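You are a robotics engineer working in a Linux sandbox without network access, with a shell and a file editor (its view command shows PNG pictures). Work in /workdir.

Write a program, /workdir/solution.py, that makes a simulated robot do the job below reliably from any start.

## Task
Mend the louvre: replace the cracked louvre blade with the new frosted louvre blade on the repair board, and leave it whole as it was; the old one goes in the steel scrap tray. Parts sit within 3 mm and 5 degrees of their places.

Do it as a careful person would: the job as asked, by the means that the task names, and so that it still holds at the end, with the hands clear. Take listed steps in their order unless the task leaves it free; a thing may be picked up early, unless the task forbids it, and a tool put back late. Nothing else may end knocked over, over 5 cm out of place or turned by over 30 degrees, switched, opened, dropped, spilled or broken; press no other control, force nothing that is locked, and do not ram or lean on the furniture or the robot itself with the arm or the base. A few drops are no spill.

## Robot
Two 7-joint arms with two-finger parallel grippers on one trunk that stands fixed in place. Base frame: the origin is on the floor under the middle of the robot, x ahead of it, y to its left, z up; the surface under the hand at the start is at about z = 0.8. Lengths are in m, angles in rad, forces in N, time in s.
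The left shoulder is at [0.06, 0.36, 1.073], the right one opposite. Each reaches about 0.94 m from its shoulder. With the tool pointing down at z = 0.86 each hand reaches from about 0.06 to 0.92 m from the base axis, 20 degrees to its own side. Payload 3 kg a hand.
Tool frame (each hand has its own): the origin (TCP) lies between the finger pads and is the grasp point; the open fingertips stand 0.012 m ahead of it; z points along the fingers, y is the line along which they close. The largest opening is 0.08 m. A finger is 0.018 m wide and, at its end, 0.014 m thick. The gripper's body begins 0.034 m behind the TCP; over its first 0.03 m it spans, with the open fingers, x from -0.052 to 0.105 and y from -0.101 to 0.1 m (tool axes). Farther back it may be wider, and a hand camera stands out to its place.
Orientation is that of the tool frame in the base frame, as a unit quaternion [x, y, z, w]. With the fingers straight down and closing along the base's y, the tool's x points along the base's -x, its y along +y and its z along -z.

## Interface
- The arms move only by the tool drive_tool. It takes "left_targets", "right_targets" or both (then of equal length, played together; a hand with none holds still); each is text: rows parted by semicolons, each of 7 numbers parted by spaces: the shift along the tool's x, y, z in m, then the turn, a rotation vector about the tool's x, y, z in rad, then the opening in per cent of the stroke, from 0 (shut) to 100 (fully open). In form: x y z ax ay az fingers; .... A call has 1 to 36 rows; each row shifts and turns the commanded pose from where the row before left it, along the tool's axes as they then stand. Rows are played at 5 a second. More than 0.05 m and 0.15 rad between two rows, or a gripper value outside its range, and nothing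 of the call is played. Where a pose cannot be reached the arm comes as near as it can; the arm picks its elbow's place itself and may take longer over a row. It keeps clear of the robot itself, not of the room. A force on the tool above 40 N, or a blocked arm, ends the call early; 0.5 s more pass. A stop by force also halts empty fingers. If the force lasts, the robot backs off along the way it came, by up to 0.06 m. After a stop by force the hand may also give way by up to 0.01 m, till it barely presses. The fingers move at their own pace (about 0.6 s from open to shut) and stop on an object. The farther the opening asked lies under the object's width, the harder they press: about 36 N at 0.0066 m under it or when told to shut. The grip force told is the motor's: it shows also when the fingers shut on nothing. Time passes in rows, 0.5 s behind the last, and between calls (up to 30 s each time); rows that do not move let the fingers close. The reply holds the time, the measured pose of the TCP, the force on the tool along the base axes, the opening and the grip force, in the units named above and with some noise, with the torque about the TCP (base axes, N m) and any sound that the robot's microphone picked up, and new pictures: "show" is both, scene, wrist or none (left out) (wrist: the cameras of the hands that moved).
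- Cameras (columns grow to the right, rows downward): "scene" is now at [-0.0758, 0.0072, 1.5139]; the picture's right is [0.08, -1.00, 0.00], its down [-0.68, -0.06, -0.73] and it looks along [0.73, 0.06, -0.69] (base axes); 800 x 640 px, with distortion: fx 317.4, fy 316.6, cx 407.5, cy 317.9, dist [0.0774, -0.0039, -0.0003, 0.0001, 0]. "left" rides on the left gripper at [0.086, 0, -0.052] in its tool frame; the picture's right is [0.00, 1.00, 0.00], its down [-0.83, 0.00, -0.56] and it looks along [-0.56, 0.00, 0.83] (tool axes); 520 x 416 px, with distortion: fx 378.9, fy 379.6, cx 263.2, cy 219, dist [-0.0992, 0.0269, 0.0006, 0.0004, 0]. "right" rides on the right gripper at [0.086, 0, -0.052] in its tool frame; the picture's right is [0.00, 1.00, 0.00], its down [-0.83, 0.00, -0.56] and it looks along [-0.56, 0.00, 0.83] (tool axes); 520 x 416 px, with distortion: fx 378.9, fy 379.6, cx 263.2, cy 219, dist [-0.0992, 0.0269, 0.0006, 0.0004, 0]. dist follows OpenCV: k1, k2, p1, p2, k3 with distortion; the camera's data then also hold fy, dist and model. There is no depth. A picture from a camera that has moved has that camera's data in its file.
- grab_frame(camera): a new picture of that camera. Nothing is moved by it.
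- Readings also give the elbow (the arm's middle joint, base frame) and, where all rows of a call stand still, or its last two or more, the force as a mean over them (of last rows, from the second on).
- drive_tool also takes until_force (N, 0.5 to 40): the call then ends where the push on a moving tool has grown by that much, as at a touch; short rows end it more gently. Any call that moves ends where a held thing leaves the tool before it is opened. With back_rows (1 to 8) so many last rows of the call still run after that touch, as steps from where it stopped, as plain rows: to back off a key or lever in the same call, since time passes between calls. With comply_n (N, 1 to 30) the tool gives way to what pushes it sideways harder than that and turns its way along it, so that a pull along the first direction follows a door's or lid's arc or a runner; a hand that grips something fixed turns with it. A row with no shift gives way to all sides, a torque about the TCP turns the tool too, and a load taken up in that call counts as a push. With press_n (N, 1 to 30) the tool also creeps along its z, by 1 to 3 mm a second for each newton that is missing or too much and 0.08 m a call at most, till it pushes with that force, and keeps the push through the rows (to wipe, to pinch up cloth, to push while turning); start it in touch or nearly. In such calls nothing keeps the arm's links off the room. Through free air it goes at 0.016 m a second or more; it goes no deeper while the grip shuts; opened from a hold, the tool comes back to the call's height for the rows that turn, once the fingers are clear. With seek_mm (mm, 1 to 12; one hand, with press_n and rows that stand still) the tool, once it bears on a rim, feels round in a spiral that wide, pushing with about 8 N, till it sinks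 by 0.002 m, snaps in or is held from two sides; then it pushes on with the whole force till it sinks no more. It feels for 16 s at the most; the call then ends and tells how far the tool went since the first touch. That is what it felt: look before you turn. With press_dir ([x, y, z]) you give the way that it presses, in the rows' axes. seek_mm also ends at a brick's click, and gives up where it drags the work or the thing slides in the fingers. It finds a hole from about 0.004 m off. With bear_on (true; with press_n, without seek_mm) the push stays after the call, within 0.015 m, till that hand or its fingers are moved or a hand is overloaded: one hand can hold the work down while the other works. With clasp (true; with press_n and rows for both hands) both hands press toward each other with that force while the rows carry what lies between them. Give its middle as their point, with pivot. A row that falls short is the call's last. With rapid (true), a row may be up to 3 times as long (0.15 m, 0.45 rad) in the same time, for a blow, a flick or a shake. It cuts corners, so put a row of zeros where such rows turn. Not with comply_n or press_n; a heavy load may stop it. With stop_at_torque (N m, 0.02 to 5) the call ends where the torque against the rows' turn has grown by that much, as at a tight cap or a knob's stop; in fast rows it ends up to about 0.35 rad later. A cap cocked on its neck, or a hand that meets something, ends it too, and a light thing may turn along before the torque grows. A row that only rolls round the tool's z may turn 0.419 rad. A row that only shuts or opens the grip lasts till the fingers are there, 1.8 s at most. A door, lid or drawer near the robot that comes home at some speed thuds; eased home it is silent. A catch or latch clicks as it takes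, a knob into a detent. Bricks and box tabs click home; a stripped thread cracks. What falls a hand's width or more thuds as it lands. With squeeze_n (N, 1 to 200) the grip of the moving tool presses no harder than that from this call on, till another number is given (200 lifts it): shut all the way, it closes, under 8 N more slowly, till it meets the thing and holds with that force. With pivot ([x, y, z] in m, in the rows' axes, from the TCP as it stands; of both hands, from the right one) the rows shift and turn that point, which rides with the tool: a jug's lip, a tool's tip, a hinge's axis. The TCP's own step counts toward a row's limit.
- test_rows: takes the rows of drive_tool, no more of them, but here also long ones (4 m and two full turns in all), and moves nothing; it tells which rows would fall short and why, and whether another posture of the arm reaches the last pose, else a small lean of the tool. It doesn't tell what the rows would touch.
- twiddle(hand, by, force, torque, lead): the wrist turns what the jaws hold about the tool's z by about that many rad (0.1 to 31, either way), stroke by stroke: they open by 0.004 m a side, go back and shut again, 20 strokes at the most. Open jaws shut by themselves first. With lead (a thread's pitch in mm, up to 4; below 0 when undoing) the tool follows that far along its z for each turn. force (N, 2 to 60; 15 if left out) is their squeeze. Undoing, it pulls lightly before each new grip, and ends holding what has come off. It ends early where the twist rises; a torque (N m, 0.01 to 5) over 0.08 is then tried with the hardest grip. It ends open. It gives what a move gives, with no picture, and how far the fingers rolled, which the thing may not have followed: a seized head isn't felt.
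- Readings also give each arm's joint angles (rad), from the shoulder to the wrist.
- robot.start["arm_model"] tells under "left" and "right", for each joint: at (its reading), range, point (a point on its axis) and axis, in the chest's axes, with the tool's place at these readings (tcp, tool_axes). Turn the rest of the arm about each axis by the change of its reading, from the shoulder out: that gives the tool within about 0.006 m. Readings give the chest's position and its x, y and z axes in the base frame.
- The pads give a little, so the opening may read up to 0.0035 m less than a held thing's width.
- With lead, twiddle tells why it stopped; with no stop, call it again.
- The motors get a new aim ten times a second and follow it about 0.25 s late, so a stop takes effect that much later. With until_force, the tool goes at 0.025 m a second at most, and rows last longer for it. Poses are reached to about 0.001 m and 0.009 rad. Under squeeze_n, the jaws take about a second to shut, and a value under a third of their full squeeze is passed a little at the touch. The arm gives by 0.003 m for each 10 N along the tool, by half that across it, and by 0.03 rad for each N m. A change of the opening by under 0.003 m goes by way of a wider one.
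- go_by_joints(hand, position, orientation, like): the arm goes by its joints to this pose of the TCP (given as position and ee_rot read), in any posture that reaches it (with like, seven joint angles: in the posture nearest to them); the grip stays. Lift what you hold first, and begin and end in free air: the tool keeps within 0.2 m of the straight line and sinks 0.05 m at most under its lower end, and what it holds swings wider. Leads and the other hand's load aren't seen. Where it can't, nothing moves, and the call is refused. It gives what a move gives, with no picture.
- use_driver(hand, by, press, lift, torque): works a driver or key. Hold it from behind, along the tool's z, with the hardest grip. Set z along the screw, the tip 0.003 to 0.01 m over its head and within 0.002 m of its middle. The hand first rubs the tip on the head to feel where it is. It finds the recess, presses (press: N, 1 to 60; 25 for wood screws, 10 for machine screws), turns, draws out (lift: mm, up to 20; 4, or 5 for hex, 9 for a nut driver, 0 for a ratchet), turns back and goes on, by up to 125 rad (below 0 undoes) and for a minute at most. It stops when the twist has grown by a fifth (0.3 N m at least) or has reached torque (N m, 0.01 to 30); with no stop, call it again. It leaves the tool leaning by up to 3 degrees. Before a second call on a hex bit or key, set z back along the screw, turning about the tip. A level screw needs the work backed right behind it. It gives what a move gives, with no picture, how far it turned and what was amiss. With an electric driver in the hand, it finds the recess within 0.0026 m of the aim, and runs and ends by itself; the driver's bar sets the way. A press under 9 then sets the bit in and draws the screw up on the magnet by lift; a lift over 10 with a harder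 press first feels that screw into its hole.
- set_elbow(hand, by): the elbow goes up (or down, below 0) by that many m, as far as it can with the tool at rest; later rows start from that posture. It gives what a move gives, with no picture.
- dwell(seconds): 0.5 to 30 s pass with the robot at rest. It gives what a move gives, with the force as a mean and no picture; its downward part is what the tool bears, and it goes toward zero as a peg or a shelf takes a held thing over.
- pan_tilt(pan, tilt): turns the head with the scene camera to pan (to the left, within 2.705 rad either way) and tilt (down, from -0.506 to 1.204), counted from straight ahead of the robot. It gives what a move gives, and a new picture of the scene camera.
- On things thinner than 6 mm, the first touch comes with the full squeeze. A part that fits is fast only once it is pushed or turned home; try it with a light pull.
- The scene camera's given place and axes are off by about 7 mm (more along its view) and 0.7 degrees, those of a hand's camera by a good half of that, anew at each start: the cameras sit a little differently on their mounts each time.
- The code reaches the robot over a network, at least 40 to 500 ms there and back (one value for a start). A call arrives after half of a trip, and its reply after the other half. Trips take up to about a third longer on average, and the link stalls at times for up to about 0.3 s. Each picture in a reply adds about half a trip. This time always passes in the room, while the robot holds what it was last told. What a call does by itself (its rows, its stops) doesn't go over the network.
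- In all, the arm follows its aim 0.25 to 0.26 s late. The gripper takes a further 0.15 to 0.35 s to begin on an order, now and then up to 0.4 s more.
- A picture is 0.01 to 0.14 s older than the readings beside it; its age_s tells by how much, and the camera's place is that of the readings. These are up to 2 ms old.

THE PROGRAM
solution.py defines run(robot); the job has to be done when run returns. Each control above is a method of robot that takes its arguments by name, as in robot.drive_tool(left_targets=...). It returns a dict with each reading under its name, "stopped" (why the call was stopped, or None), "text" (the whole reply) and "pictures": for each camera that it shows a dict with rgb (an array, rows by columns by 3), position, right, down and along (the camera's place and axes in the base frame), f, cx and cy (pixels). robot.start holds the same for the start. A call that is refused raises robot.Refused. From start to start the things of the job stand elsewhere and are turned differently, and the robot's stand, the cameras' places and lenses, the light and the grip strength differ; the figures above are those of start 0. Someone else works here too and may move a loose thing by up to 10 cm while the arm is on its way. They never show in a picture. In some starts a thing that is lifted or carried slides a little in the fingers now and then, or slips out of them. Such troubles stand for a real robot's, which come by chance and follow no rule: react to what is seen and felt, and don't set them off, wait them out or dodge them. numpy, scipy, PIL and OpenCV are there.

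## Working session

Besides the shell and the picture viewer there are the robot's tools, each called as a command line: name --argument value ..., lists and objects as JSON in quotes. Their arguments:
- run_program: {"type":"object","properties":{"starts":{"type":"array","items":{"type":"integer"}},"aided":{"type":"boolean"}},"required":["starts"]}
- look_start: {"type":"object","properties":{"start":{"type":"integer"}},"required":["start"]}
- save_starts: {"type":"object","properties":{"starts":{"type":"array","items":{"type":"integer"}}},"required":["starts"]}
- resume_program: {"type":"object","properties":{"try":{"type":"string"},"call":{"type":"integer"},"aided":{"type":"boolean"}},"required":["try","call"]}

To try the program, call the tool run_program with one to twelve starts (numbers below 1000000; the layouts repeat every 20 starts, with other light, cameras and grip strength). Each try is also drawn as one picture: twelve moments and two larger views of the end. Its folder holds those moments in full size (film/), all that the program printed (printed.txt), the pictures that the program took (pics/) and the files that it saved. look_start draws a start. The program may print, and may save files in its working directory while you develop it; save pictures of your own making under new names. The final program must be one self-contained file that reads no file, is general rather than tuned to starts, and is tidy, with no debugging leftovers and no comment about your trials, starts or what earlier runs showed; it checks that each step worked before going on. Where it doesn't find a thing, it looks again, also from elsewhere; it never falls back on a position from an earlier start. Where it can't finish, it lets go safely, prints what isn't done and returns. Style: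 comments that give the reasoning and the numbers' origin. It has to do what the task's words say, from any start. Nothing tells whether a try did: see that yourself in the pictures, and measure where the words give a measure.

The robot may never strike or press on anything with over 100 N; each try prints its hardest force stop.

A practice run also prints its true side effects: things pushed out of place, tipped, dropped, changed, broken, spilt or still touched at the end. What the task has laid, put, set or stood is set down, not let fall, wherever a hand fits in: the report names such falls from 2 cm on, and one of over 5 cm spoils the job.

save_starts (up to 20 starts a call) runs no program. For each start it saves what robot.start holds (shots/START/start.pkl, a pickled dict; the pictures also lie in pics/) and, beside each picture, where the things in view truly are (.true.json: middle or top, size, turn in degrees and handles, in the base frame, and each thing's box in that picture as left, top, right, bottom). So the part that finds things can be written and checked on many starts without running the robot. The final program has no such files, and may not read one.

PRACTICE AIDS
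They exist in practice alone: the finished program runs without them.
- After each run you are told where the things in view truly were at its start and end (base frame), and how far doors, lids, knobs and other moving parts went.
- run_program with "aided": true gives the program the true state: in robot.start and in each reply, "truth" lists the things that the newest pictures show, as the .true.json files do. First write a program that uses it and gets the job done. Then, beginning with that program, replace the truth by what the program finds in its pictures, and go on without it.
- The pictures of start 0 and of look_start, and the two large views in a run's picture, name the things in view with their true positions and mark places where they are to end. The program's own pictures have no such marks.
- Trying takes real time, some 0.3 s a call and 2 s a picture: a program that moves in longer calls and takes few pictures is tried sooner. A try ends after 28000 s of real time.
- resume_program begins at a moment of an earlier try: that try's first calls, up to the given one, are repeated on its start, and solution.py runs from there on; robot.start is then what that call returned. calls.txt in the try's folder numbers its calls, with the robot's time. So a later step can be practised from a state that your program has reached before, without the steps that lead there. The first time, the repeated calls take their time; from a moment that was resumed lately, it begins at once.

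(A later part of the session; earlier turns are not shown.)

```bash
cd /workdir; cat src/d_job.py
```

```text
# ---------------------------------------------------------------- the job

KEEPER_WIDTH = 0.016
BLADE_THICKNESS = 0.005
# A part in the fingers may slide or turn between the pads, but they keep its middle plane.
HELD = (4 * MM, 4 * MM, 0.7 * MM, 0.006, 0.006, 0.06)
# The keeper is held from above, as deep as the gripper's body allows (4 mm over its top).
ON_KEEPER = shift(z=0.211) @ DOWN
# Blades are carried with the TCP this far inside their edge, so that a slide doesn't lose them.
DEPTH = 0.015
# The blade above and the frame's head overhang a slot. A hand in line with the slot has to keep its
# TCP this far in front of the seated blade; it reaches DEPTH only by pointing flatter than the slot.
STANDOFF, FLATTER = 0.015, 20 * DEG
# So light a pinch lets the hand turn against a blade in the rails, and still holds its 1.7 N.
PINCH = 6


def attempts(problem, count=3):
    """The tries of a loop that is left on success; it fails if they run out."""
    yield from range(count)
    raise Failed(problem)


def at_blade(hand, depth, flatter=0.0):
    """The tool in a blade's frame: fingers across its front edge, the TCP depth inside that edge.
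    Each hand turns its camera to its own side, which its wrist reaches with the elbow up."""
    return shift(x=depth - BLADE_HALF_WIDTH) @ turned(EY, -flatter) @ tool_axes(EX, hand.out * EZ)


def leaning(angle):
    """The tool pointing left and down at this angle, its camera toward the robot."""
    return tool_axes((0, np.cos(angle), -np.sin(angle)), (0, np.sin(angle), np.cos(angle)))


class Job:
    def __init__(self, robot):
        self.robot = robot
        self.left, self.right = Hand(robot, "left"), Hand(robot, "right")
        self.mounts = {camera: mount_prior(0.2 * MM, 0.0007) for camera in ("left", "right")}
        self.louvre = self.rack = self.tray = self.slot = None
        self.blades, self.keeper_in = {0, 1, 2}, True
        self.faults = []

    @property
    def louvre_boxes(self):
        return louvre_shape(self.blades, self.keeper_in)

    @property
    def seat(self):
        return self.louvre @ SEATS[self.slot]

    def other(self, hand):
        return self.left if hand is self.right else self.right

    def loads(self, but=None):
        return [b for hand in (self.left, self.right) if hand is not but for b in placed(hand.held, hand.load)]

    # ------------------------------------------------------------ places for the hands

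    def rest(self, hand):
        """Up and out of the other arm's way."""
        middle = 0.0 if self.louvre is None else self.louvre[1, 3]
        hand.go(pose((0.40, middle + 0.36 * hand.out, 1.2)) @ DOWN)

    def way_round(self, hand):
        """From in front of the slots to beside the louvre, a blade's half length clear of it."""
        return [self.louvre @ shift(-0.13, 0, 0.25) @ turned(EY, 75 * DEG) @ at_blade(hand, BLADE_HALF_WIDTH),
                self.louvre @ pose((-0.145, 0.12 * hand.out, 0.27), (0, 0, -45 * DEG * hand.out)) @ DOWN]

    def aside(self, hand):
        """Where a hand waits with the keeper, its camera on the slots."""
        return self.louvre @ pose((-0.13, 0.21 * hand.out, 0.37), (0, 0, -25 * DEG * hand.out)) @ DOWN

    # ------------------------------------------------------------ looking

    def look(self, hand):
        """A view from a hand at rest. The camera's pose is taken from the tool's reading, by which
        the hand is steered: the one that comes with the picture strays from that by up to 3 mm."""
        reply = self.robot.dwell(seconds=0.5)
        self.left.read(reply)
        self.right.read(reply)
        picture = self.robot.grab_frame(camera=hand.side)["pictures"][hand.side]
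        return View(hand.side, picture, hand.pose @ CAMERA_ON_TOOL, self.mounts[hand.side][0],
                    hand.shape[:4] + self.other(hand).shape)

    def locate(self, view, boxes, guess, others=()):
        """A standing thing's pose, or None: fitted from where it was, else sought ever wider round
        there. A right fit has 0.7 to 0.9 of its outline borne out, a wrong one 0.35 at most."""
        others = [*others, *self.loads()]
        target = Target(boxes, guess, STANDING)
        fit([view], [target], self.mounts, others=others)
        if view.support(target.shape, others) > 0.62 and difference(guess, target.pose)[0] < 2 * MM:
            return levelled(target.pose, BOARD_Z)
        for reach, swing in ((0.02, 4 * DEG), (0.12, 30 * DEG)):
            if find(view, target, self.mounts, (reach, reach, 0), swing, others) > 0.5:
                return levelled(target.pose, BOARD_Z)
        return None

    def see_louvre(self, hand):
        """Bring the louvre's pose up to date, from farther back if need be; returns the view."""
        for attempt in attempts("the louvre was not seen"):
            if attempt:
                hand.go(hand.aim @ shift(z=-0.04))
            view = self.look(hand)
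            found = self.locate(view, self.louvre_boxes, self.louvre)
            if found is not None:
                self.louvre = found
                return view

    def approach(self, hand, place):
        """Go to a place by the louvre and look, until the louvre is where it was expected."""
        for _ in attempts("the louvre keeps moving"):
            hand.go(self.louvre @ place)
            self.see_louvre(hand)
            if difference(hand.pose, self.louvre @ place)[0] < 0.012:
                return

    def measure(self, holder):
        """Find out how the load lies in holder's fingers now, and where the louvre is."""
        for attempt in attempts("the part in the fingers was not seen"):
            if attempt:
                self.other(holder).go(shift(z=0.02) @ self.other(holder).aim)
            across, own = self.see_louvre(self.other(holder)), self.look(holder)
            louvre = Target(self.louvre_boxes, self.louvre, STANDING)
            pads = holder.pose @ PADS
            in_pads = levelled(inv(pads) @ holder.held, 0)
            part = Target(placed(in_pads, holder.load), pads, HELD)
            if fit_part(own, across, louvre, part, self.mounts, self.loads(but=holder), seek=True) > 0.5:
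                self.louvre, holder.grip = louvre.pose, inv(holder.pose) @ part.pose @ in_pads
                return

    def sits(self, hand, boxes, place):
        """Whether a part that is not yet counted to the louvre is within the task's 3 mm and
        5 degrees of its place there."""
        across, own = self.see_louvre(self.other(hand)), self.look(hand)
        louvre = Target(self.louvre_boxes, self.louvre, STANDING)
        part = Target(boxes, self.louvre @ place, (2 * MM, 2 * MM, 2 * MM, 0.02, 0.02, 0.02))
        support = fit_part(own, across, louvre, part, self.mounts, self.loads(but=hand), seek=False)
        distance, angle = difference(louvre.pose @ place, part.pose)
        return support > 0.4 and distance < 3 * MM and angle < 5 * DEG

    def glance(self):
        """Rough places from the head's camera. The rack is to the louvre's left, and the tray on
        the other side of the board, 0.42 m from the rack."""
        reply = self.robot.start
        for attempt in attempts("no louvre was seen", 4):
            if attempt:
                self.rest(self.left)
                self.rest(self.right)
                reply = self.robot.pan_tilt(pan=(0.0, 0.3, -0.3)[attempt - 1], tilt=0.8)
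            scene = head_view(reply)
            self.louvre = spot_louvre(scene)
            if self.louvre is not None:
                break
        self.rack = search(scene, RACK + RACK_BLOCK + placed(RACK_SEAT, BLADE), pose(self.louvre[:3, 3] + 0.2 * EY),
                           (0.12, 0.10, 0), 15 * DEG, placed(self.louvre, self.louvre_boxes), keep=1)[0]
        self.tray = self.rack @ shift(y=-0.42)

    def survey(self):
        """Each hand looks at the louvre from above and along the slots. That gives its place, the
        cracked blade and, as the parts have only 1 mm of play, how each camera sits on its mount."""
        self.glance()
        self.rest(self.left)
        views, places = [], []
        for hand in (self.right, self.left):
            overview = looking((-0.20, 0.06 * hand.out, 0.37), (0, 0.03 * hand.out, 0.11), EX)
            near = shift(y=0.03 * hand.out) @ SEATS[1] @ at_blade(hand, -0.11)
            for place in (overview, near):
                view, found = self.first_look(hand, place)
                views.append(view)
                places.append(found)
            hand.go(self.louvre @ shift(-0.13, 0.04 * hand.out, 0.33) @ DOWN)
            if hand is self.right:
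                self.rest(hand)
        place, errors = hand_eye(views, places)
        louvre = Target(self.louvre_boxes, place, STANDING)
        guesses = {side: (error, np.diag(HAND_MOUNT ** 2)) for side, error in errors.items()}
        self.mounts = fit(views, [louvre], guesses, (2.5, 1.5, 1.5))
        self.louvre = levelled(louvre.pose, BOARD_Z)
        self.slot = cracked_slot(views[::2], self.louvre)

    def first_look(self, hand, place):
        """A view from a place by the louvre, and the louvre's pose in it with height and tilt
        left free, since the camera's error is not known yet."""
        fine = (0.012, 0.012, 0.008), 2 * DEG
        for attempt in attempts("the louvre was not seen"):
            hand.go(self.louvre @ shift(0, 0.01 * attempt * hand.out, 0.015 * attempt) @ place, opening=STROKE)
            view = self.look(hand)
            louvre = Target(self.louvre_boxes, self.louvre, (20 * MM, 20 * MM, 6 * MM, 0.01, 0.01, 0.2))
            for reach, swing in (fine, ((0.03, 0.03, 0.008), 5 * DEG), ((0.12, 0.12, 0), 30 * DEG), fine):
                if find(view, louvre, self.mounts, reach, swing) > 0.62:
                    self.louvre = levelled(louvre.pose, BOARD_Z)
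                    return view, louvre.pose

    # ------------------------------------------------------------ the keeper

    def lift_keeper(self, hand):
        top = KEEPER_SEAT @ ON_KEEPER
        hand.go(self.louvre @ shift(-0.04, 0, 0.08) @ top, opening=0.04)
        for _ in attempts("the keeper could not be gripped"):
            self.approach(hand, shift(z=0.06) @ top)
            hand.go(self.louvre @ shift(z=0.048) @ top)
            hand.settle()
            if not hand.feel(self.louvre @ top):
                hand.fingers(0)
                if hand.take(KEEPER, self.louvre @ KEEPER_SEAT, KEEPER_WIDTH):
                    break
                hand.fingers(0.04)
        self.keeper_in = False
        # Socket and pin let go after 12 mm; the rest of the lift allows for a slide in the fingers.
        hand.go(shift(z=0.024) @ hand.aim, step=0.006)
        hand.go(self.louvre @ shift(z=0.06) @ top, self.louvre @ shift(-0.08, 0, 0.08) @ top, self.aside(hand), step=0.02)

    def seat_keeper(self, hand):
        """Lower the keeper into its socket and over its pin, the other hand watching from the side."""
        other = self.other(hand)

        def holding(out, high):
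            return self.louvre @ shift(-out, 0, high) @ KEEPER_SEAT @ inv(hand.grip)

        hand.go(holding(0.08, 0.08), holding(0.03, 0.05), step=0.02)
        eye = (-0.045 - 0.025 * other.out, -0.062 + 0.283 * other.out, 0.35)
        other.go(self.louvre @ looking(eye, (-0.04, -0.062, 0.125), EZ), opening=STROKE)
        self.measure(hand)
        for _ in attempts("the keeper would not go into its socket", 4):
            hand.go(holding(0.001, SOCKET_DEPTH + 0.007), step=0.006)
            self.measure(hand)
            hand.go(holding(0, SOCKET_DEPTH + 0.005), step=0.005)
            hand.settle()
            hand.feel(holding(0, -0.003), step=2 * MM)
            if difference(hand.pose, holding(0, 0))[0] < 3.5 * MM and self.sits(hand, KEEPER, KEEPER_SEAT):
                break
            hand.go(shift(z=0.02) @ hand.aim, step=0.005)
        hand.let_go(0.04)
        hand.go(shift(z=0.06) @ hand.aim, step=0.015)
        if not self.sits(hand, KEEPER, KEEPER_SEAT):
            raise Failed("the keeper did not stay in its socket")
        self.keeper_in = True
        self.rest(other)
        self.rest(hand)

    # ------------------------------------------------------------ the cracked blade

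    def pull_old_blade(self):
        hand = self.right
        hand.go(*self.way_round(hand)[::-1], self.seat @ at_blade(hand, -0.06, FLATTER / 2), opening=0.025)
        for _ in attempts("the cracked blade could not be gripped"):
            self.approach(hand, SEATS[self.slot] @ at_blade(hand, -0.04, FLATTER / 2))
            hand.go(self.seat @ at_blade(hand, -0.02, FLATTER))
            hand.settle()
            if hand.feel(self.seat @ at_blade(hand, DEPTH, FLATTER)):
                hand.go(shift(*self.seat[:3, 0] * -0.003) @ hand.aim)
            hand.fingers(0, squeeze=PINCH)
            if hand.gap > BLADE_THICKNESS - 3 * MM:
                drawn = self.seat @ shift(x=-DEPTH - STANDOFF)
                hand.go(drawn @ at_blade(hand, DEPTH), step=0.002)
                hand.fingers(0)
                if hand.take(BLADE, drawn, BLADE_THICKNESS):
                    break
            hand.fingers(0.025)
        self.blades.remove(self.slot)
        hand.go(self.seat @ shift(x=-0.095) @ at_blade(hand, DEPTH), step=0.006)

    def see_tray(self, above):
        """Look down on the tray from above it, until two looks agree on its place."""
        last, others = None, placed(self.louvre, self.louvre_boxes)
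        for attempt in attempts("the tray was not seen", 6):
            self.right.go(self.tray @ shift(0, -0.012 * (attempt % 3), 0.02 * attempt) @ above, step=0.025)
            found = spot_tray(self.look(self.right), self.tray, others + self.loads())
            if found is not None:
                self.tray = found
                if last is not None and difference(last, found)[0] < 6 * MM and difference(last, found)[1] < 3 * DEG:
                    self.tray = between(last, found, 0.5)
                    return
            last = found

    def scrap_old_blade(self):
        """Stand the blade on the tray's floor, leaning, and let it down on the lower finger."""
        hand = self.right
        above = shift(-0.08, -0.015, 0.30) @ leaning(85 * DEG)
        hand.go(*self.way_round(hand), self.tray @ above, step=0.025)
        self.see_tray(above)
        foot = self.tray @ shift(0, TRAY_HALF_WIDTH - 0.008, TRAY_FLOOR + 0.0015)
        # The last 40 mm run along the blade's plane, so its foot lands there however far it has slid.
        touch = foot @ leaning(57 * DEG) @ shift(z=DEPTH - 2 * BLADE_HALF_WIDTH)
        hand.go(shift(z=0.08) @ touch @ shift(z=-0.04), touch @ shift(z=-0.04), step=0.02)
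        hand.feel(touch @ shift(z=0.006), force=3.5)
        hand.let_go(0.011)
        steps = []
        for share in np.linspace(0, 1, 14):
            tilt, gap = (54 - 32 * share) * DEG, min(0.028, 0.011 + 0.04 * share)
            edge = shift(0, -0.08 * np.cos(tilt), 0.08 * np.sin(tilt))
            steps.append((foot @ edge @ leaning((57 + 10 * share) * DEG) @ shift(y=gap / 2 - 0.002), gap))
        hand.play(hand.steps([steps[0][0]], 0.005) + steps)
        hand.go(hand.aim @ shift(z=-0.02), step=0.005)
        hand.go(shift(z=0.12) @ hand.aim, self.tray @ above)
        lying = self.tray @ shift(0, 0.008, TRAY_FLOOR + BLADE_THICKNESS / 2) @ turned(EZ, 90 * DEG)
        if find(self.look(hand), Target(BLADE, lying, STANDING), self.mounts, (0.025, 0.03, 0), 10 * DEG,
                placed(self.tray, TRAY)) < 0.5:
            self.faults.append("the cracked blade is not seen lying flat in the tray")
        self.rest(hand)

    # ------------------------------------------------------------ the new blade

    def see_new_blade(self):
        """The new blade's pose in its rack, or None."""
        view, others = self.look(self.left), placed(self.louvre, self.louvre_boxes)
        found = self.locate(view, RACK + RACK_BLOCK + placed(RACK_SEAT, BLADE), self.rack, others)
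        if found is None:
            found = self.locate(view, RACK + RACK_BLOCK, self.rack, others)
        if found is None:
            return None
        rack = Target(RACK + RACK_BLOCK, found, STANDING)
        blade = Target(BLADE, found @ RACK_SEAT, (0.3 * MM, 20 * MM, 1 * MM, 0.015, 0.05, 0.002))
        if find(view, blade, self.mounts, (0, 0.1, 0), 0, others + rack.shape) < 0.5:
            return None
        fit([view], [rack, blade], self.mounts, others=others)
        self.rack = levelled(rack.pose, BOARD_Z)
        return inv(self.rack) @ blade.pose

    def still_there(self, hand, boxes, place):
        """Whether a thing shows within a few mm of where it was last seen."""
        others = placed(self.louvre, self.louvre_boxes)
        view, thing = self.look(hand), Target(boxes, place, (3 * MM, 3 * MM, 3 * MM, 0.015, 0.015, 0.015))
        fit([view], [thing], self.mounts, (8, 5, 3, 1.5, 1.5), others)
        return view.support(thing.shape, others) > 0.3

    def at_rack(self, racked, x, lean, up=0.0, aside=0.0):
        """The tool on the racked blade's top edge, at x along the rack, leaning away from the robot."""
        _, y, z = apply(racked, (-BLADE_HALF_WIDTH, 0, 0))
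        return self.rack @ shift(x, y + aside, z - DEPTH + up) @ turned(EY, lean) @ DOWN

    def place_at_rack(self, racked):
        """Where along the rack, and how far leaning, the hand has room beside the louvre. An upright
        hand has to stay in front of it, as the forearm hangs lower than the frame's head. Leaning
        lifts the forearm by 18 mm, but makes the blade more awkward to put in. Things stand close
        behind the board, so the hand keeps to the rack's near three quarters."""
        louvre, middle = placed(self.louvre, self.louvre_boxes), racked[0, 3]
        places = ([(x, 0.0) for x in middle + np.arange(-0.085, 0.06, 0.005)]
                  + [(x, 22 * DEG) for x in middle + np.arange(0, 0.046, 0.005)])
        for x, lean in sorted(places, key=lambda p: abs(p[0] - middle) + 0.04 * (p[1] > 0)):
            low, high = (self.at_rack(racked, x, lean, up) for up in (0, 0.045))
            arm = placed(low, hand_shape(0.025)) + placed(high, hand_shape(0.025)) + forearm_shape(low)
            if -0.09 < x < 0.05 and clearance(arm, louvre) > 0.008:
                return x, lean
        raise Failed("the louvre leaves no room to grip the new blade")

    def take_new_blade(self):
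        hand = self.left

        def grasp(along=0.0, up=0.0, aside=0.0):
            return self.at_rack(racked, x + along, lean, up, aside)

        def grip():
            hand.go(grasp(up=0.036))
            hand.settle()
            if hand.feel(grasp()):
                return False
            hand.fingers(0)
            # If the louvre keeps the hand from the blade's middle, the blade is drawn toward the
            # robot in short strokes, as far as the rack still carries it.
            middle = racked[0, 3]
            while middle - max(x, -0.055) > 0.015:
                stroke = min(middle - max(x, -0.055), 0.028)
                hand.go(grasp(0, 0.001), grasp(-stroke, 0.001), step=0.008)
                hand.fingers(0.025)
                hand.go(grasp(), step=0.015)
                hand.fingers(0)
                middle -= stroke
            return hand.take(BLADE, self.rack @ shift(x=middle - racked[0, 3]) @ racked, BLADE_THICKNESS)

        for attempt in attempts("the new blade could not be found and gripped", 4):
            eye = (-0.15, 0.09 - 0.03 * (attempt % 2), 0.33 + 0.03 * attempt)
            hand.go(self.rack @ looking(eye, (0, 0, 0.04), EX), opening=STROKE)
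            racked = self.see_new_blade()
            if racked is None:
                continue
            x, lean = self.place_at_rack(racked)
            way_in = [grasp(0, 0.16, 0.06), grasp(0, 0.045, 0.06), grasp(0, 0.045)]
            hand.go(*way_in, opening=0.025, step=0.025)
            if self.still_there(hand, RACK + RACK_BLOCK + placed(racked, BLADE), self.rack) and grip():
                break
            hand.fingers(0.025)
            hand.go(*way_in[::-1], step=0.025)
        # The rack lets go after 20 mm; the rest of the lift allows for a slide in the fingers.
        hand.go(grasp(up=0.045), step=0.008)
        hand.go(grasp(0, 0.055, 0.06), grasp(0, 0.19, 0.06), self.at_rack(racked, -0.13, lean, 0.20, 0.03), step=0.02)

    def insert_new_blade(self):
        hand = self.left

        def holding(out, high=0.0):
            return self.seat @ shift(-out, 0, high) @ inv(hand.grip)

        way = [place @ inv(hand.grip @ at_blade(hand, DEPTH)) for place in self.way_round(hand)[::-1]]
        hand.go(*way, holding(0.11), holding(0.10, 1.5 * MM), step=0.025)
        self.measure(hand)
        for _ in attempts("the new blade would not go into its slot", 4):
            hand.go(holding(0.076, 1.5 * MM), step=0.006)
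            self.measure(hand)
            hand.go(holding(0.074, 1.5 * MM), step=0.005)
            hand.settle()
            # A hand that is askew on the blade leads with a corner of its body, 27 mm to the side.
            tool = inv(hand.grip)
            depth = tool[0, 3] + BLADE_HALF_WIDTH
            last = STANDOFF + depth + 0.027 * abs(tool[1, 2])
            # It passes high over the lower rails' ends, then sinks to the middle between the rails.
            hand.feel(holding(0.056, 1.5 * MM), holding(0.053, 0.6 * MM), holding(last, 0.6 * MM), force=4)
            if (inv(self.seat) @ hand.held)[0, 3] > -last - 0.008:
                break
            hand.go(shift(*self.seat[:3, 0] * -0.02) @ hand.aim, step=0.005)
        # A blade that is let go runs down its rails by itself, so it is led to within 2 mm of home.
        hand.load = []
        hand.fingers(0, squeeze=PINCH)
        line = self.seat @ shift(y=tool[1, 3])
        hand.go(line @ at_blade(hand, min(depth - 0.002, DEPTH), FLATTER), step=0.002)
        hand.let_go(0.025)
        for attempt in attempts("the new blade would not go home"):
            if attempt:
                hand.fingers(0)
                hand.feel(self.seat @ at_blade(hand, 0.002 - FINGERTIP, FLATTER / 2), step=1.5 * MM)
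            hand.go(line @ at_blade(hand, -0.02, FLATTER), self.seat @ at_blade(hand, -0.05, FLATTER / 2), step=0.01)
            if self.sits(hand, BLADE, SEATS[self.slot]):
                break
        self.blades.add(self.slot)
        hand.go(*self.way_round(hand))
        self.rest(hand)
```

```bash
cd /workdir; cat src/b_vision.py src/z_run.py; cat dev/build.sh; ls dev
```

```text
# ---------------------------------------------------------------- seeing

class View:
    """One picture and its camera. told is the camera's pose as given, and mount its error
    there: a shift and a turn in the camera's axes."""

    def __init__(self, camera, picture, told, mount=np.zeros(6), in_the_way=()):
        self.camera, self.told, self.mount = camera, told, mount
        self.in_the_way = list(in_the_way)
        self.rgb = cv2.GaussianBlur(picture["rgb"].astype(np.float32), (0, 0), 0.6)
        self.size = np.array(self.rgb.shape[1::-1])
        self.focal = np.array([picture["f"], picture.get("fy", picture["f"])])
        self.centre = np.array([picture["cx"], picture["cy"]])
        self.lens = picture.get("dist", np.zeros(5))

    @property
    def pose(self):
        return self.told @ pose(self.mount[:3], self.mount[3:])

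    def project(self, points):
        """Pixels of points (OpenCV's lens model); far outside for what the lens can't see."""
        local = apply(inv(self.pose), points)
        depth = np.maximum(local[..., 2], 1e-3)
        x, y = local[..., 0] / depth, local[..., 1] / depth
        k1, k2, p1, p2, k3 = self.lens
        r = x * x + y * y
        radial = 1 + r * (k1 + r * (k2 + r * k3))
        bent = np.stack([x * radial + 2 * p1 * x * y + p2 * (r + 2 * x * x),
                         y * radial + p1 * (r + 2 * y * y) + 2 * p2 * x * y], -1)
        return np.where((r > 3)[..., None], -1000.0, bent * self.focal + self.centre)

    def sees(self, points, others):
        pixels = self.project(points)
        shown = ((pixels > 5) & (pixels < self.size - 6)).all(1)
        shown[shown] = ~hidden(self.pose[:3, 3], points[shown], others + self.in_the_way)
        return shown

    def outline(self, boxes, others, spacing):
        """The edge points of boxes that show here, their pixels and the normals there."""
        points, a, b = edge_points(boxes, spacing)
        shown = self.sees(points, boxes + others)
        points, a, b = points[shown], a[shown], b[shown]
        directions = np.cross(a, b)
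        # A rounded edge shows where the ray grazes it or, seen from the front, half way round.
        grazed = unit(np.cross(directions, points - self.pose[:3, 3]))
        on_a, on_b = (np.sum(grazed * face, 1, keepdims=True) for face in (a, b))
        points = points + ROUNDING * (np.where(on_a * on_b > 0, grazed * np.sign(on_a), unit(a + b)) - a - b)
        pixels = self.project(points)
        along = unit(self.project(points + directions * 0.1 * MM) - pixels + 1e-9)
        return points, pixels, along[:, ::-1] * (-1, 1)

    def sample(self, image, pixels):
        """The image's values at pixels, an array of rows by columns by 2."""
        return cv2.remap(image, pixels.astype(np.float32), None, cv2.INTER_LINEAR)

    def colours(self, points):
        return self.sample(self.rgb, self.project(points)[None])[0]

    def edge_offsets(self, pixels, normals, reach):
        """How far along each normal the picture's nearest clear edge lies, and its contrast
        in grey levels per pixel (0 where there is none within reach)."""
        steps = np.arange(-reach - 1, reach + 1.01, 0.5)
        line = pixels[:, None] + normals[:, None] * steps[:, None]
        sideways = (normals[:, ::-1] * (-1, 1))[:, None]
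        # Averaging along the edge keeps grain and texture from counting as edges.
        profile = np.mean([cv2.remap(self.rgb, (line + k * sideways).astype(np.float32), None,
                                     cv2.INTER_CUBIC, borderMode=cv2.BORDER_REPLICATE)
                           for k in (-2, -1, 0, 1, 2)], 0)
        slope = np.linalg.norm(profile[:, 2:] - profile[:, :-2], axis=2)
        before, here, after, steps = slope[:, :-2], slope[:, 1:-1], slope[:, 2:], steps[2:-2]
        merit = ((here > before) & (here >= after) & (here > 6)) * np.sqrt(here) \
            * np.exp(-0.5 * (steps / (0.6 * reach)) ** 2)
        best = np.arange(len(pixels)), merit.argmax(1)
        a, b, c = before[best], here[best], after[best]
        offsets = steps[best[1]] + 0.25 * (a - c) / np.minimum(a - 2 * b + c, -1e-6)
        # Blur spreads the bright side into the dark one, by 0.74 pixel between black and white.
        ahead, behind = (profile[best[0], np.clip(best[1] + k, 0, len(steps) + 3)].mean(1) for k in (5, -1))
        return offsets + 0.74 * (ahead - behind) / (ahead + behind + 20), b * (merit[best] > 0)

    def edge_maps(self, blur):
        """For eight directions, how much each pixel looks like an edge with that normal."""
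        dx = cv2.Sobel(self.rgb, cv2.CV_32F, 1, 0) / 4
        dy = cv2.Sobel(self.rgb, cv2.CV_32F, 0, 1) / 4
        slopes = [np.linalg.norm(dx * np.cos(a) + dy * np.sin(a), axis=2).astype(np.float32)
                  for a in np.arange(8) * np.pi / 8]
        maps = []
        for k in range(8):
            excess = np.maximum(slopes[k] - 2 * slopes[(k + 4) % 8], 0)
            maps.append(cv2.GaussianBlur(excess / (excess + 15), (0, 0), blur))
        return np.array(maps)

    def support(self, boxes, others=()):
        """The share of a shape's outline that has an edge within a pixel of it. It is the
        geometric mean over two crossing directions, so that long sides alone can't earn it."""
        points, pixels, normals = self.outline(boxes, list(others), 3 * MM)
        if len(points) < 10:
            return 0.0
        offsets, contrast = self.edge_offsets(pixels, normals, 2)
        met = normals[(np.abs(offsets) < 1) & (contrast > 10)]
        return float(np.sqrt(max(0, np.linalg.det(met.T @ met)) / (np.linalg.det(normals.T @ normals) + 1e-9)))


def head_view(reply):
    picture = reply["pictures"]["scene"]
    axes = np.column_stack([picture["right"], picture["down"], picture["along"]])
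    return View("scene", picture, pose(picture["position"], Rotation.from_matrix(axes).as_matrix()))


def redness(rgb):
    """0.2 to 0.45 on the keeper under any cast; 0 on grey, wood and orange, where green exceeds blue."""
    r, g, b = np.moveaxis(rgb, -1, 0)
    return np.maximum(r - g - np.abs(g - b), 0) / (r + g + b + 10)


def warmth(rgb):
    """About 0.25 on wood and 0 on steel, give or take 0.08 for the camera's cast."""
    return (rgb[..., 0] - rgb[..., 2]) / (rgb.sum(-1) + 10)


def search(view, boxes, guess, reach, swing, others=(), keep=4):
    """Try a shape on a grid of poses: slid by up to reach along the axes of guess, and turned by
    up to swing about its z. Returns the few poses where its outline lies best on the picture's
    edges. The grid is 2 pixels fine, or coarser with blurred edges and a second pass."""
    middle = apply(guess, np.mean([m[:3, 3] for m, _ in boxes], 0))
    pixel = np.linalg.norm(middle - view.pose[:3, 3]) / view.focal[0]
    step = 2 * pixel
    while np.prod(2 * np.round(np.divide(reach, step)) + 1) > 2500:
        step *= 1.1
    maps = view.edge_maps(0.6 * step / pixel)
    ticks = [np.arange(-round(r / step), round(r / step) + 1) * step for r in reach]
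    slides = np.stack(np.meshgrid(*ticks), -1).reshape(-1, 3)
    # A turn of step / 0.1 m moves the ends of these parts by about one step.
    angles = np.linspace(-swing, swing, 2 * round(swing * 0.1 / step) + 3)
    scores = []
    for angle in angles:
        shape = placed(guess @ turned(EZ, angle), boxes)
        points, a, b = edge_points(shape, 12 * MM)
        shown = ~hidden(view.pose[:3, 3], points, shape + list(others) + view.in_the_way)
        points, directions = points[shown], np.cross(a, b)[shown]
        along = view.project(points + directions * MM) - view.project(points)
        bins = np.round(np.arctan2(along[:, 0], -along[:, 1]) * 8 / np.pi).astype(int) % 8
        pixels = np.round(view.project(points + (slides @ guess[:3, :3].T)[:, None])).astype(int)
        inside = ((pixels >= 0) & (pixels < view.size)).all(-1)
        pixels[~inside] = 0
        scores.append((maps[bins, pixels[..., 1], pixels[..., 0]] * inside).sum(1) / max(1, len(points)))
    scores, found = np.array(scores), []
    for _ in range(keep):
        turn, slide = np.unravel_index(scores.argmax(), scores.shape)
        best = guess @ pose(slides[slide], angles[turn] * EZ)
        if step > 3 * pixel:
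            best = search(view, boxes, best, np.minimum(reach, 1.5 * step), 15 * step, others, 1)[0]
        found.append(best)
        scores[max(0, turn - 2):turn + 3, np.abs(slides - slides[slide]).max(1) < 2.5 * step] = -1
    return found


class Target:
    """A shape to be fitted: where it is thought to be, and how far (one standard deviation,
    shifts then turns, in its own axes) it may be from there."""

    def __init__(self, boxes, guess, spread):
        self.boxes, self.guess, self.spread = boxes, guess, np.array(spread, float)
        self.pose = guess

    @property
    def shape(self):
        return placed(self.pose, self.boxes)


# A hand camera is said to sit about 4 mm and 0.4 degrees off its given place.
HAND_MOUNT = np.repeat([4 * MM, 0.4 * DEG], 3)
# What stands on the board is level and at the board's height; only x, y and heading are open.
STANDING = (20 * MM, 20 * MM, 0.2 * MM, 0.001, 0.001, 0.2)
# Neighbouring points of an edge share their error, so each counts as less than its 0.3 pixel.
PIXEL_SPREAD = 1.5


def fit(views, targets, mounts, reaches=(4, 3, 2, 1.5, 1.5), others=()):
    """Move the targets, and the cameras on their mounts, until the outlines lie on the edges in
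    all views (robust Gauss-Newton, seeking edges ever nearer). mounts gives each camera's error
    as (mean, covariance); returns the same after these views."""
    cameras = sorted({view.camera for view in views})
    blocks = [slice(6 * k, 6 * k + 6) for k in range(len(cameras) + len(targets))]
    of_camera, of_target = dict(zip(cameras, blocks)), blocks[len(cameras):]
    prior = np.zeros((6 * len(blocks),) * 2)
    for camera, block in of_camera.items():
        prior[block, block] = np.linalg.inv(mounts[camera][1])
    state = np.zeros(len(prior))
    for target, block in zip(targets, of_target):
        prior[block, block] = np.diag(target.spread ** -2.0)
        away = inv(target.guess) @ target.pose
        state[block] = np.r_[away[:3, 3], rotvec(away)]
    information = prior

    def take_state():
        for view in views:
            view.mount = mounts[view.camera][0] + state[of_camera[view.camera]]
        for target, block in zip(targets, of_target):
            target.pose = target.guess @ pose(state[block][:3], state[block][3:])

    take_state()
    outlines = []
    for target, block in zip(targets, of_target):
        rest = [b for t in targets if t is not target for b in t.shape] + list(others)
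        for view in views:
            points, _, normals = view.outline(target.shape, rest, 3 * MM)
            if len(points):
                outlines.append((view, target, block, apply(inv(target.pose), points), normals))
    if not outlines:
        return mounts
    for reach in reaches:
        rows, misses, weights = [], [], []
        for view, target, block, local, normals in outlines:
            points = apply(target.pose, local)
            pixels = view.project(points)
            offsets, contrast = view.edge_offsets(pixels, normals, reach)
            # How many pixels the outline moves along its normal for a shift of the point.
            pull = np.column_stack([((view.project(points + 1e-5 * e) - pixels) * normals).sum(1)
                                    for e in np.eye(3)]) / 1e-5
            row = np.zeros((len(points), len(state)))
            for where, body, sign in ((block, target.pose, 1), (of_camera[view.camera], view.pose, -1)):
                twist = np.cross(points - body[:3, 3], pull)
                row[:, where] = sign * np.hstack([pull @ body[:3, :3], twist @ body[:3, :3]])
            rows.append(row)
            misses.append(offsets)
            weights.append(np.minimum(contrast / 25, 1) ** 2 / PIXEL_SPREAD ** 2)
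        rows, misses, weights = np.vstack(rows), np.concatenate(misses), np.concatenate(weights)
        step = np.zeros(len(state))
        for _ in range(8):
            trust = weights / (1 + ((misses - rows @ step) / (0.3 * reach)) ** 2)
            information = prior + (rows.T * trust) @ rows
            step = np.linalg.solve(information, (rows.T * trust) @ misses - prior @ state)
        state = state + step
        take_state()
    covariance = np.linalg.inv(information)
    return {**mounts, **{camera: (mounts[camera][0] + state[block], covariance[block, block])
                         for camera, block in of_camera.items()}}


def find(view, target, mounts, reach, swing, others=()):
    """Fit a target from where it is and from the best places of a search round there, since a fit
    only finds edges a few pixels away. It is left where most of its outline is borne out;
    returns that share."""
    tries = []
    for start in [target.pose, *search(view, target.boxes, target.pose, reach, swing, others)]:
        trial = Target(target.boxes, start, target.spread)
        fit([view], [trial], mounts, others=others)
        tries.append((view.support(trial.shape, others), trial.pose))
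    # Another place has to be clearly better than the one where the thing was thought to be.
    support, target.pose = max(tries, key=lambda t: t[0] + 0.05 * (t is tries[0]))
    return support


def hand_eye(views, places):
    """The louvre's pose and both hand cameras' errors on their mounts that best explain where
    each view by itself puts the louvre (places)."""
    corners = np.array([(0, y, z) for y in (-0.1, 0.1) for z in (0, 0.24)] + [(-0.06, 0, 0.1)])

    def unpack(x):
        return pose((x[0], x[1], BOARD_Z), x[2] * EZ), {"left": x[3:9], "right": x[9:]}

    def misses(x):
        louvre, errors = unpack(x)
        out = [x[3:] / np.tile(HAND_MOUNT, 2)]
        for view, place in zip(views, places):
            error = errors[view.camera]
            expected = apply(inv(view.told @ pose(error[:3], error[3:])) @ louvre, corners)
            out.append((expected - apply(inv(view.pose) @ place, corners)).ravel() / (0.5 * MM))
        return np.concatenate(out)

    return unpack(least_squares(misses, np.r_[places[0][:2, 3], heading(places[0]), np.zeros(12)]).x)


def mount_prior(offset, angle):
    return np.zeros(6), np.diag([offset ** 2] * 3 + [angle ** 2] * 3)


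def louvre_shape(blades=(0, 1, 2), keeper=True, fine=True):
    """The frame with the blades of these slots and perhaps the keeper; fine adds the small parts."""
    shape = FRAME + [b for k in blades for b in placed(SEATS[k], BLADE)]
    if keeper:
        shape = shape + placed(KEEPER_SEAT, KEEPER)
    if fine:
        shape = shape + RAILS + ([] if keeper else SOCKET_MOUTH)
    return shape


def spot_louvre(view):
    """The whole louvre's rough pose, or None. The keeper is the only tall red bar, so the socket is
    where an upright line is much redder than those beside it; the edges then give the heading."""
    xs, ys = np.arange(0.15, 0.85, 4 * MM), np.arange(-0.5, 0.5, 3 * MM)
    feet = np.stack(np.meshgrid(xs, ys, BOARD_Z + KEEPER_SEAT[2, 3]), -1).reshape(-1, 1, 3)
    bars = view.project(feet + np.outer(np.linspace(SOCKET_DEPTH, 0.24, 20), EZ))
    red = redness(view.rgb)
    ridge = np.clip(red - np.maximum(np.roll(red, 8, 1), np.roll(red, -8, 1)), 0, 0.15) / 0.15
    scores = np.concatenate([view.sample(ridge, part).mean(1) for part in np.array_split(bars, 4)])
    if scores.max() < 0.4:
        return None
    foot = feet[scores > 0.95 * scores.max(), 0].mean(0)
    shape = placed(inv(KEEPER_SEAT), louvre_shape(fine=False))
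    return search(view, shape, pose(foot), (0.03, 0.02, 0), 50 * DEG, keep=1)[0] @ inv(KEEPER_SEAT)


def spot_tray(view, guess, others):
    """The tray's pose near guess, or None. Its glinting steel gives poor edges, but it is grey with
    wood round it. So the picture's warmth is laid out on the plane of the rim, and the rim is put
    where the band just outside it is warmest against the inside."""
    cell, half_length, half_width, height = 1.5 * MM, *TRAY_SIZE
    ticks = np.arange(-170, 171) * cell
    offsets = np.stack(np.meshgrid(ticks, ticks, [height], indexing="ij"), -1)[:, :, 0]
    grid = offsets + guess[:3, 3]
    shown = view.sees(grid.reshape(-1, 3), others).reshape(grid.shape[:2]).astype(np.float32)
    warm = view.sample(warmth(view.rgb), view.project(grid))
    warm = (warm - np.percentile(warm[shown > 0], 30)) * shown
    best = (0.04, None)
    for angle in np.arange(-30, 30.1) * DEG:
        local = np.abs(apply(turned(EZ, -angle), offsets[70:-70, 70:-70]))
        beyond = np.maximum(local[..., 0] - half_length, local[..., 1] - half_width)
        band = np.abs(beyond) < 6 * MM
        outside, inside = band & (beyond > 0), (beyond <= 0) * (1 + 8 * band)
        weights = (outside / outside.sum() - inside / inside.sum()).astype(np.float32)
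        scores = cv2.filter2D(warm, -1, weights, borderType=cv2.BORDER_CONSTANT)[70:-70, 70:-70]
        if scores.max() > best[0]:
            x, y, _ = grid[70:-70, 70:-70].reshape(-1, 3)[scores.argmax()]
            best = scores.max(), pose((x, y, BOARD_Z), angle * EZ)
    return best[1]


def cracked_slot(views, louvre):
    """The slot of the cracked blade. Its yellowed face, cracks and tag all make it differ from
    the other two, which are evenly white: it is the one whose colours are warmest and most uneven."""
    face = np.stack(np.meshgrid(np.arange(-36, 37), np.arange(-76, 77, 2), [3]), -1).reshape(-1, 3) * MM
    shape, marks = placed(louvre, louvre_shape()), []
    for seat in SEATS:
        points = apply(louvre @ seat, face)
        colours = np.vstack([view.colours(points)[view.sees(points, shape)] for view in views])
        marks.append(np.mean(warmth(colours)) + np.std(warmth(colours)))
    return int(np.argmax(marks))


def fit_part(own, across, louvre, part, mounts, others, seek):
    """Fit the louvre and one part to a view from each hand. With seek the part is in the fingers
    of the first, part.guess is the pads' frame, and it is first sought wherever it may have slid
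    between them. Returns how well the part is borne out in the second view."""
    if seek:
        find(across, part, mounts, (0.02, 0.035, 0), 15 * DEG, louvre.shape + others)
        part.guess = part.guess @ levelled(inv(part.guess) @ part.pose, 0)
    fit([own, across], [louvre, part], mounts, others=others)
    return across.support(part.shape, louvre.shape + others)


def run(robot):
    job = Job(robot)
    try:
        job.survey()
        job.lift_keeper(job.left)
        job.pull_old_blade()
        job.scrap_old_blade()
        job.seat_keeper(job.left)
        job.lift_keeper(job.right)
        job.take_new_blade()
        job.insert_new_blade()
        job.seat_keeper(job.right)
    except Failed as why:
        job.faults.append(str(why))
    for fault in job.faults:
        print("Not done:", fault)
#!/bin/bash
cd /workdir; if [ "$1" = final ]; then cat src/[a-z]_*.py > solution.py; else cat src/[a-z]_*.py dev/debug.py > solution.py; fi; python3 -m py_compile solution.py && wc -l solution.py
arm.py
ba.pkl
ba.py
base.py
build.sh
debug.py
dry.py
dry_patch.py
e1.py
e2.py
e3.py
e4.py
fit0.py
kin.py
lib.py
mont.py
obs.py
obs2.py
off_centre.py
show.py
slides.py
t1.py
t10.py
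t11.py
t12.py
t13.py
t14.py
t15.py
t16.py
t17.py
t18.py
t19.py
t2.py
t20.py
t21.py
t22.py
t23.py
t24.py
t25.py
t26.py
t3.py
t4.py
t5.py
t6.py
t7.py
t8.py
t9.py
tools.py
x2.json
x3.json
```

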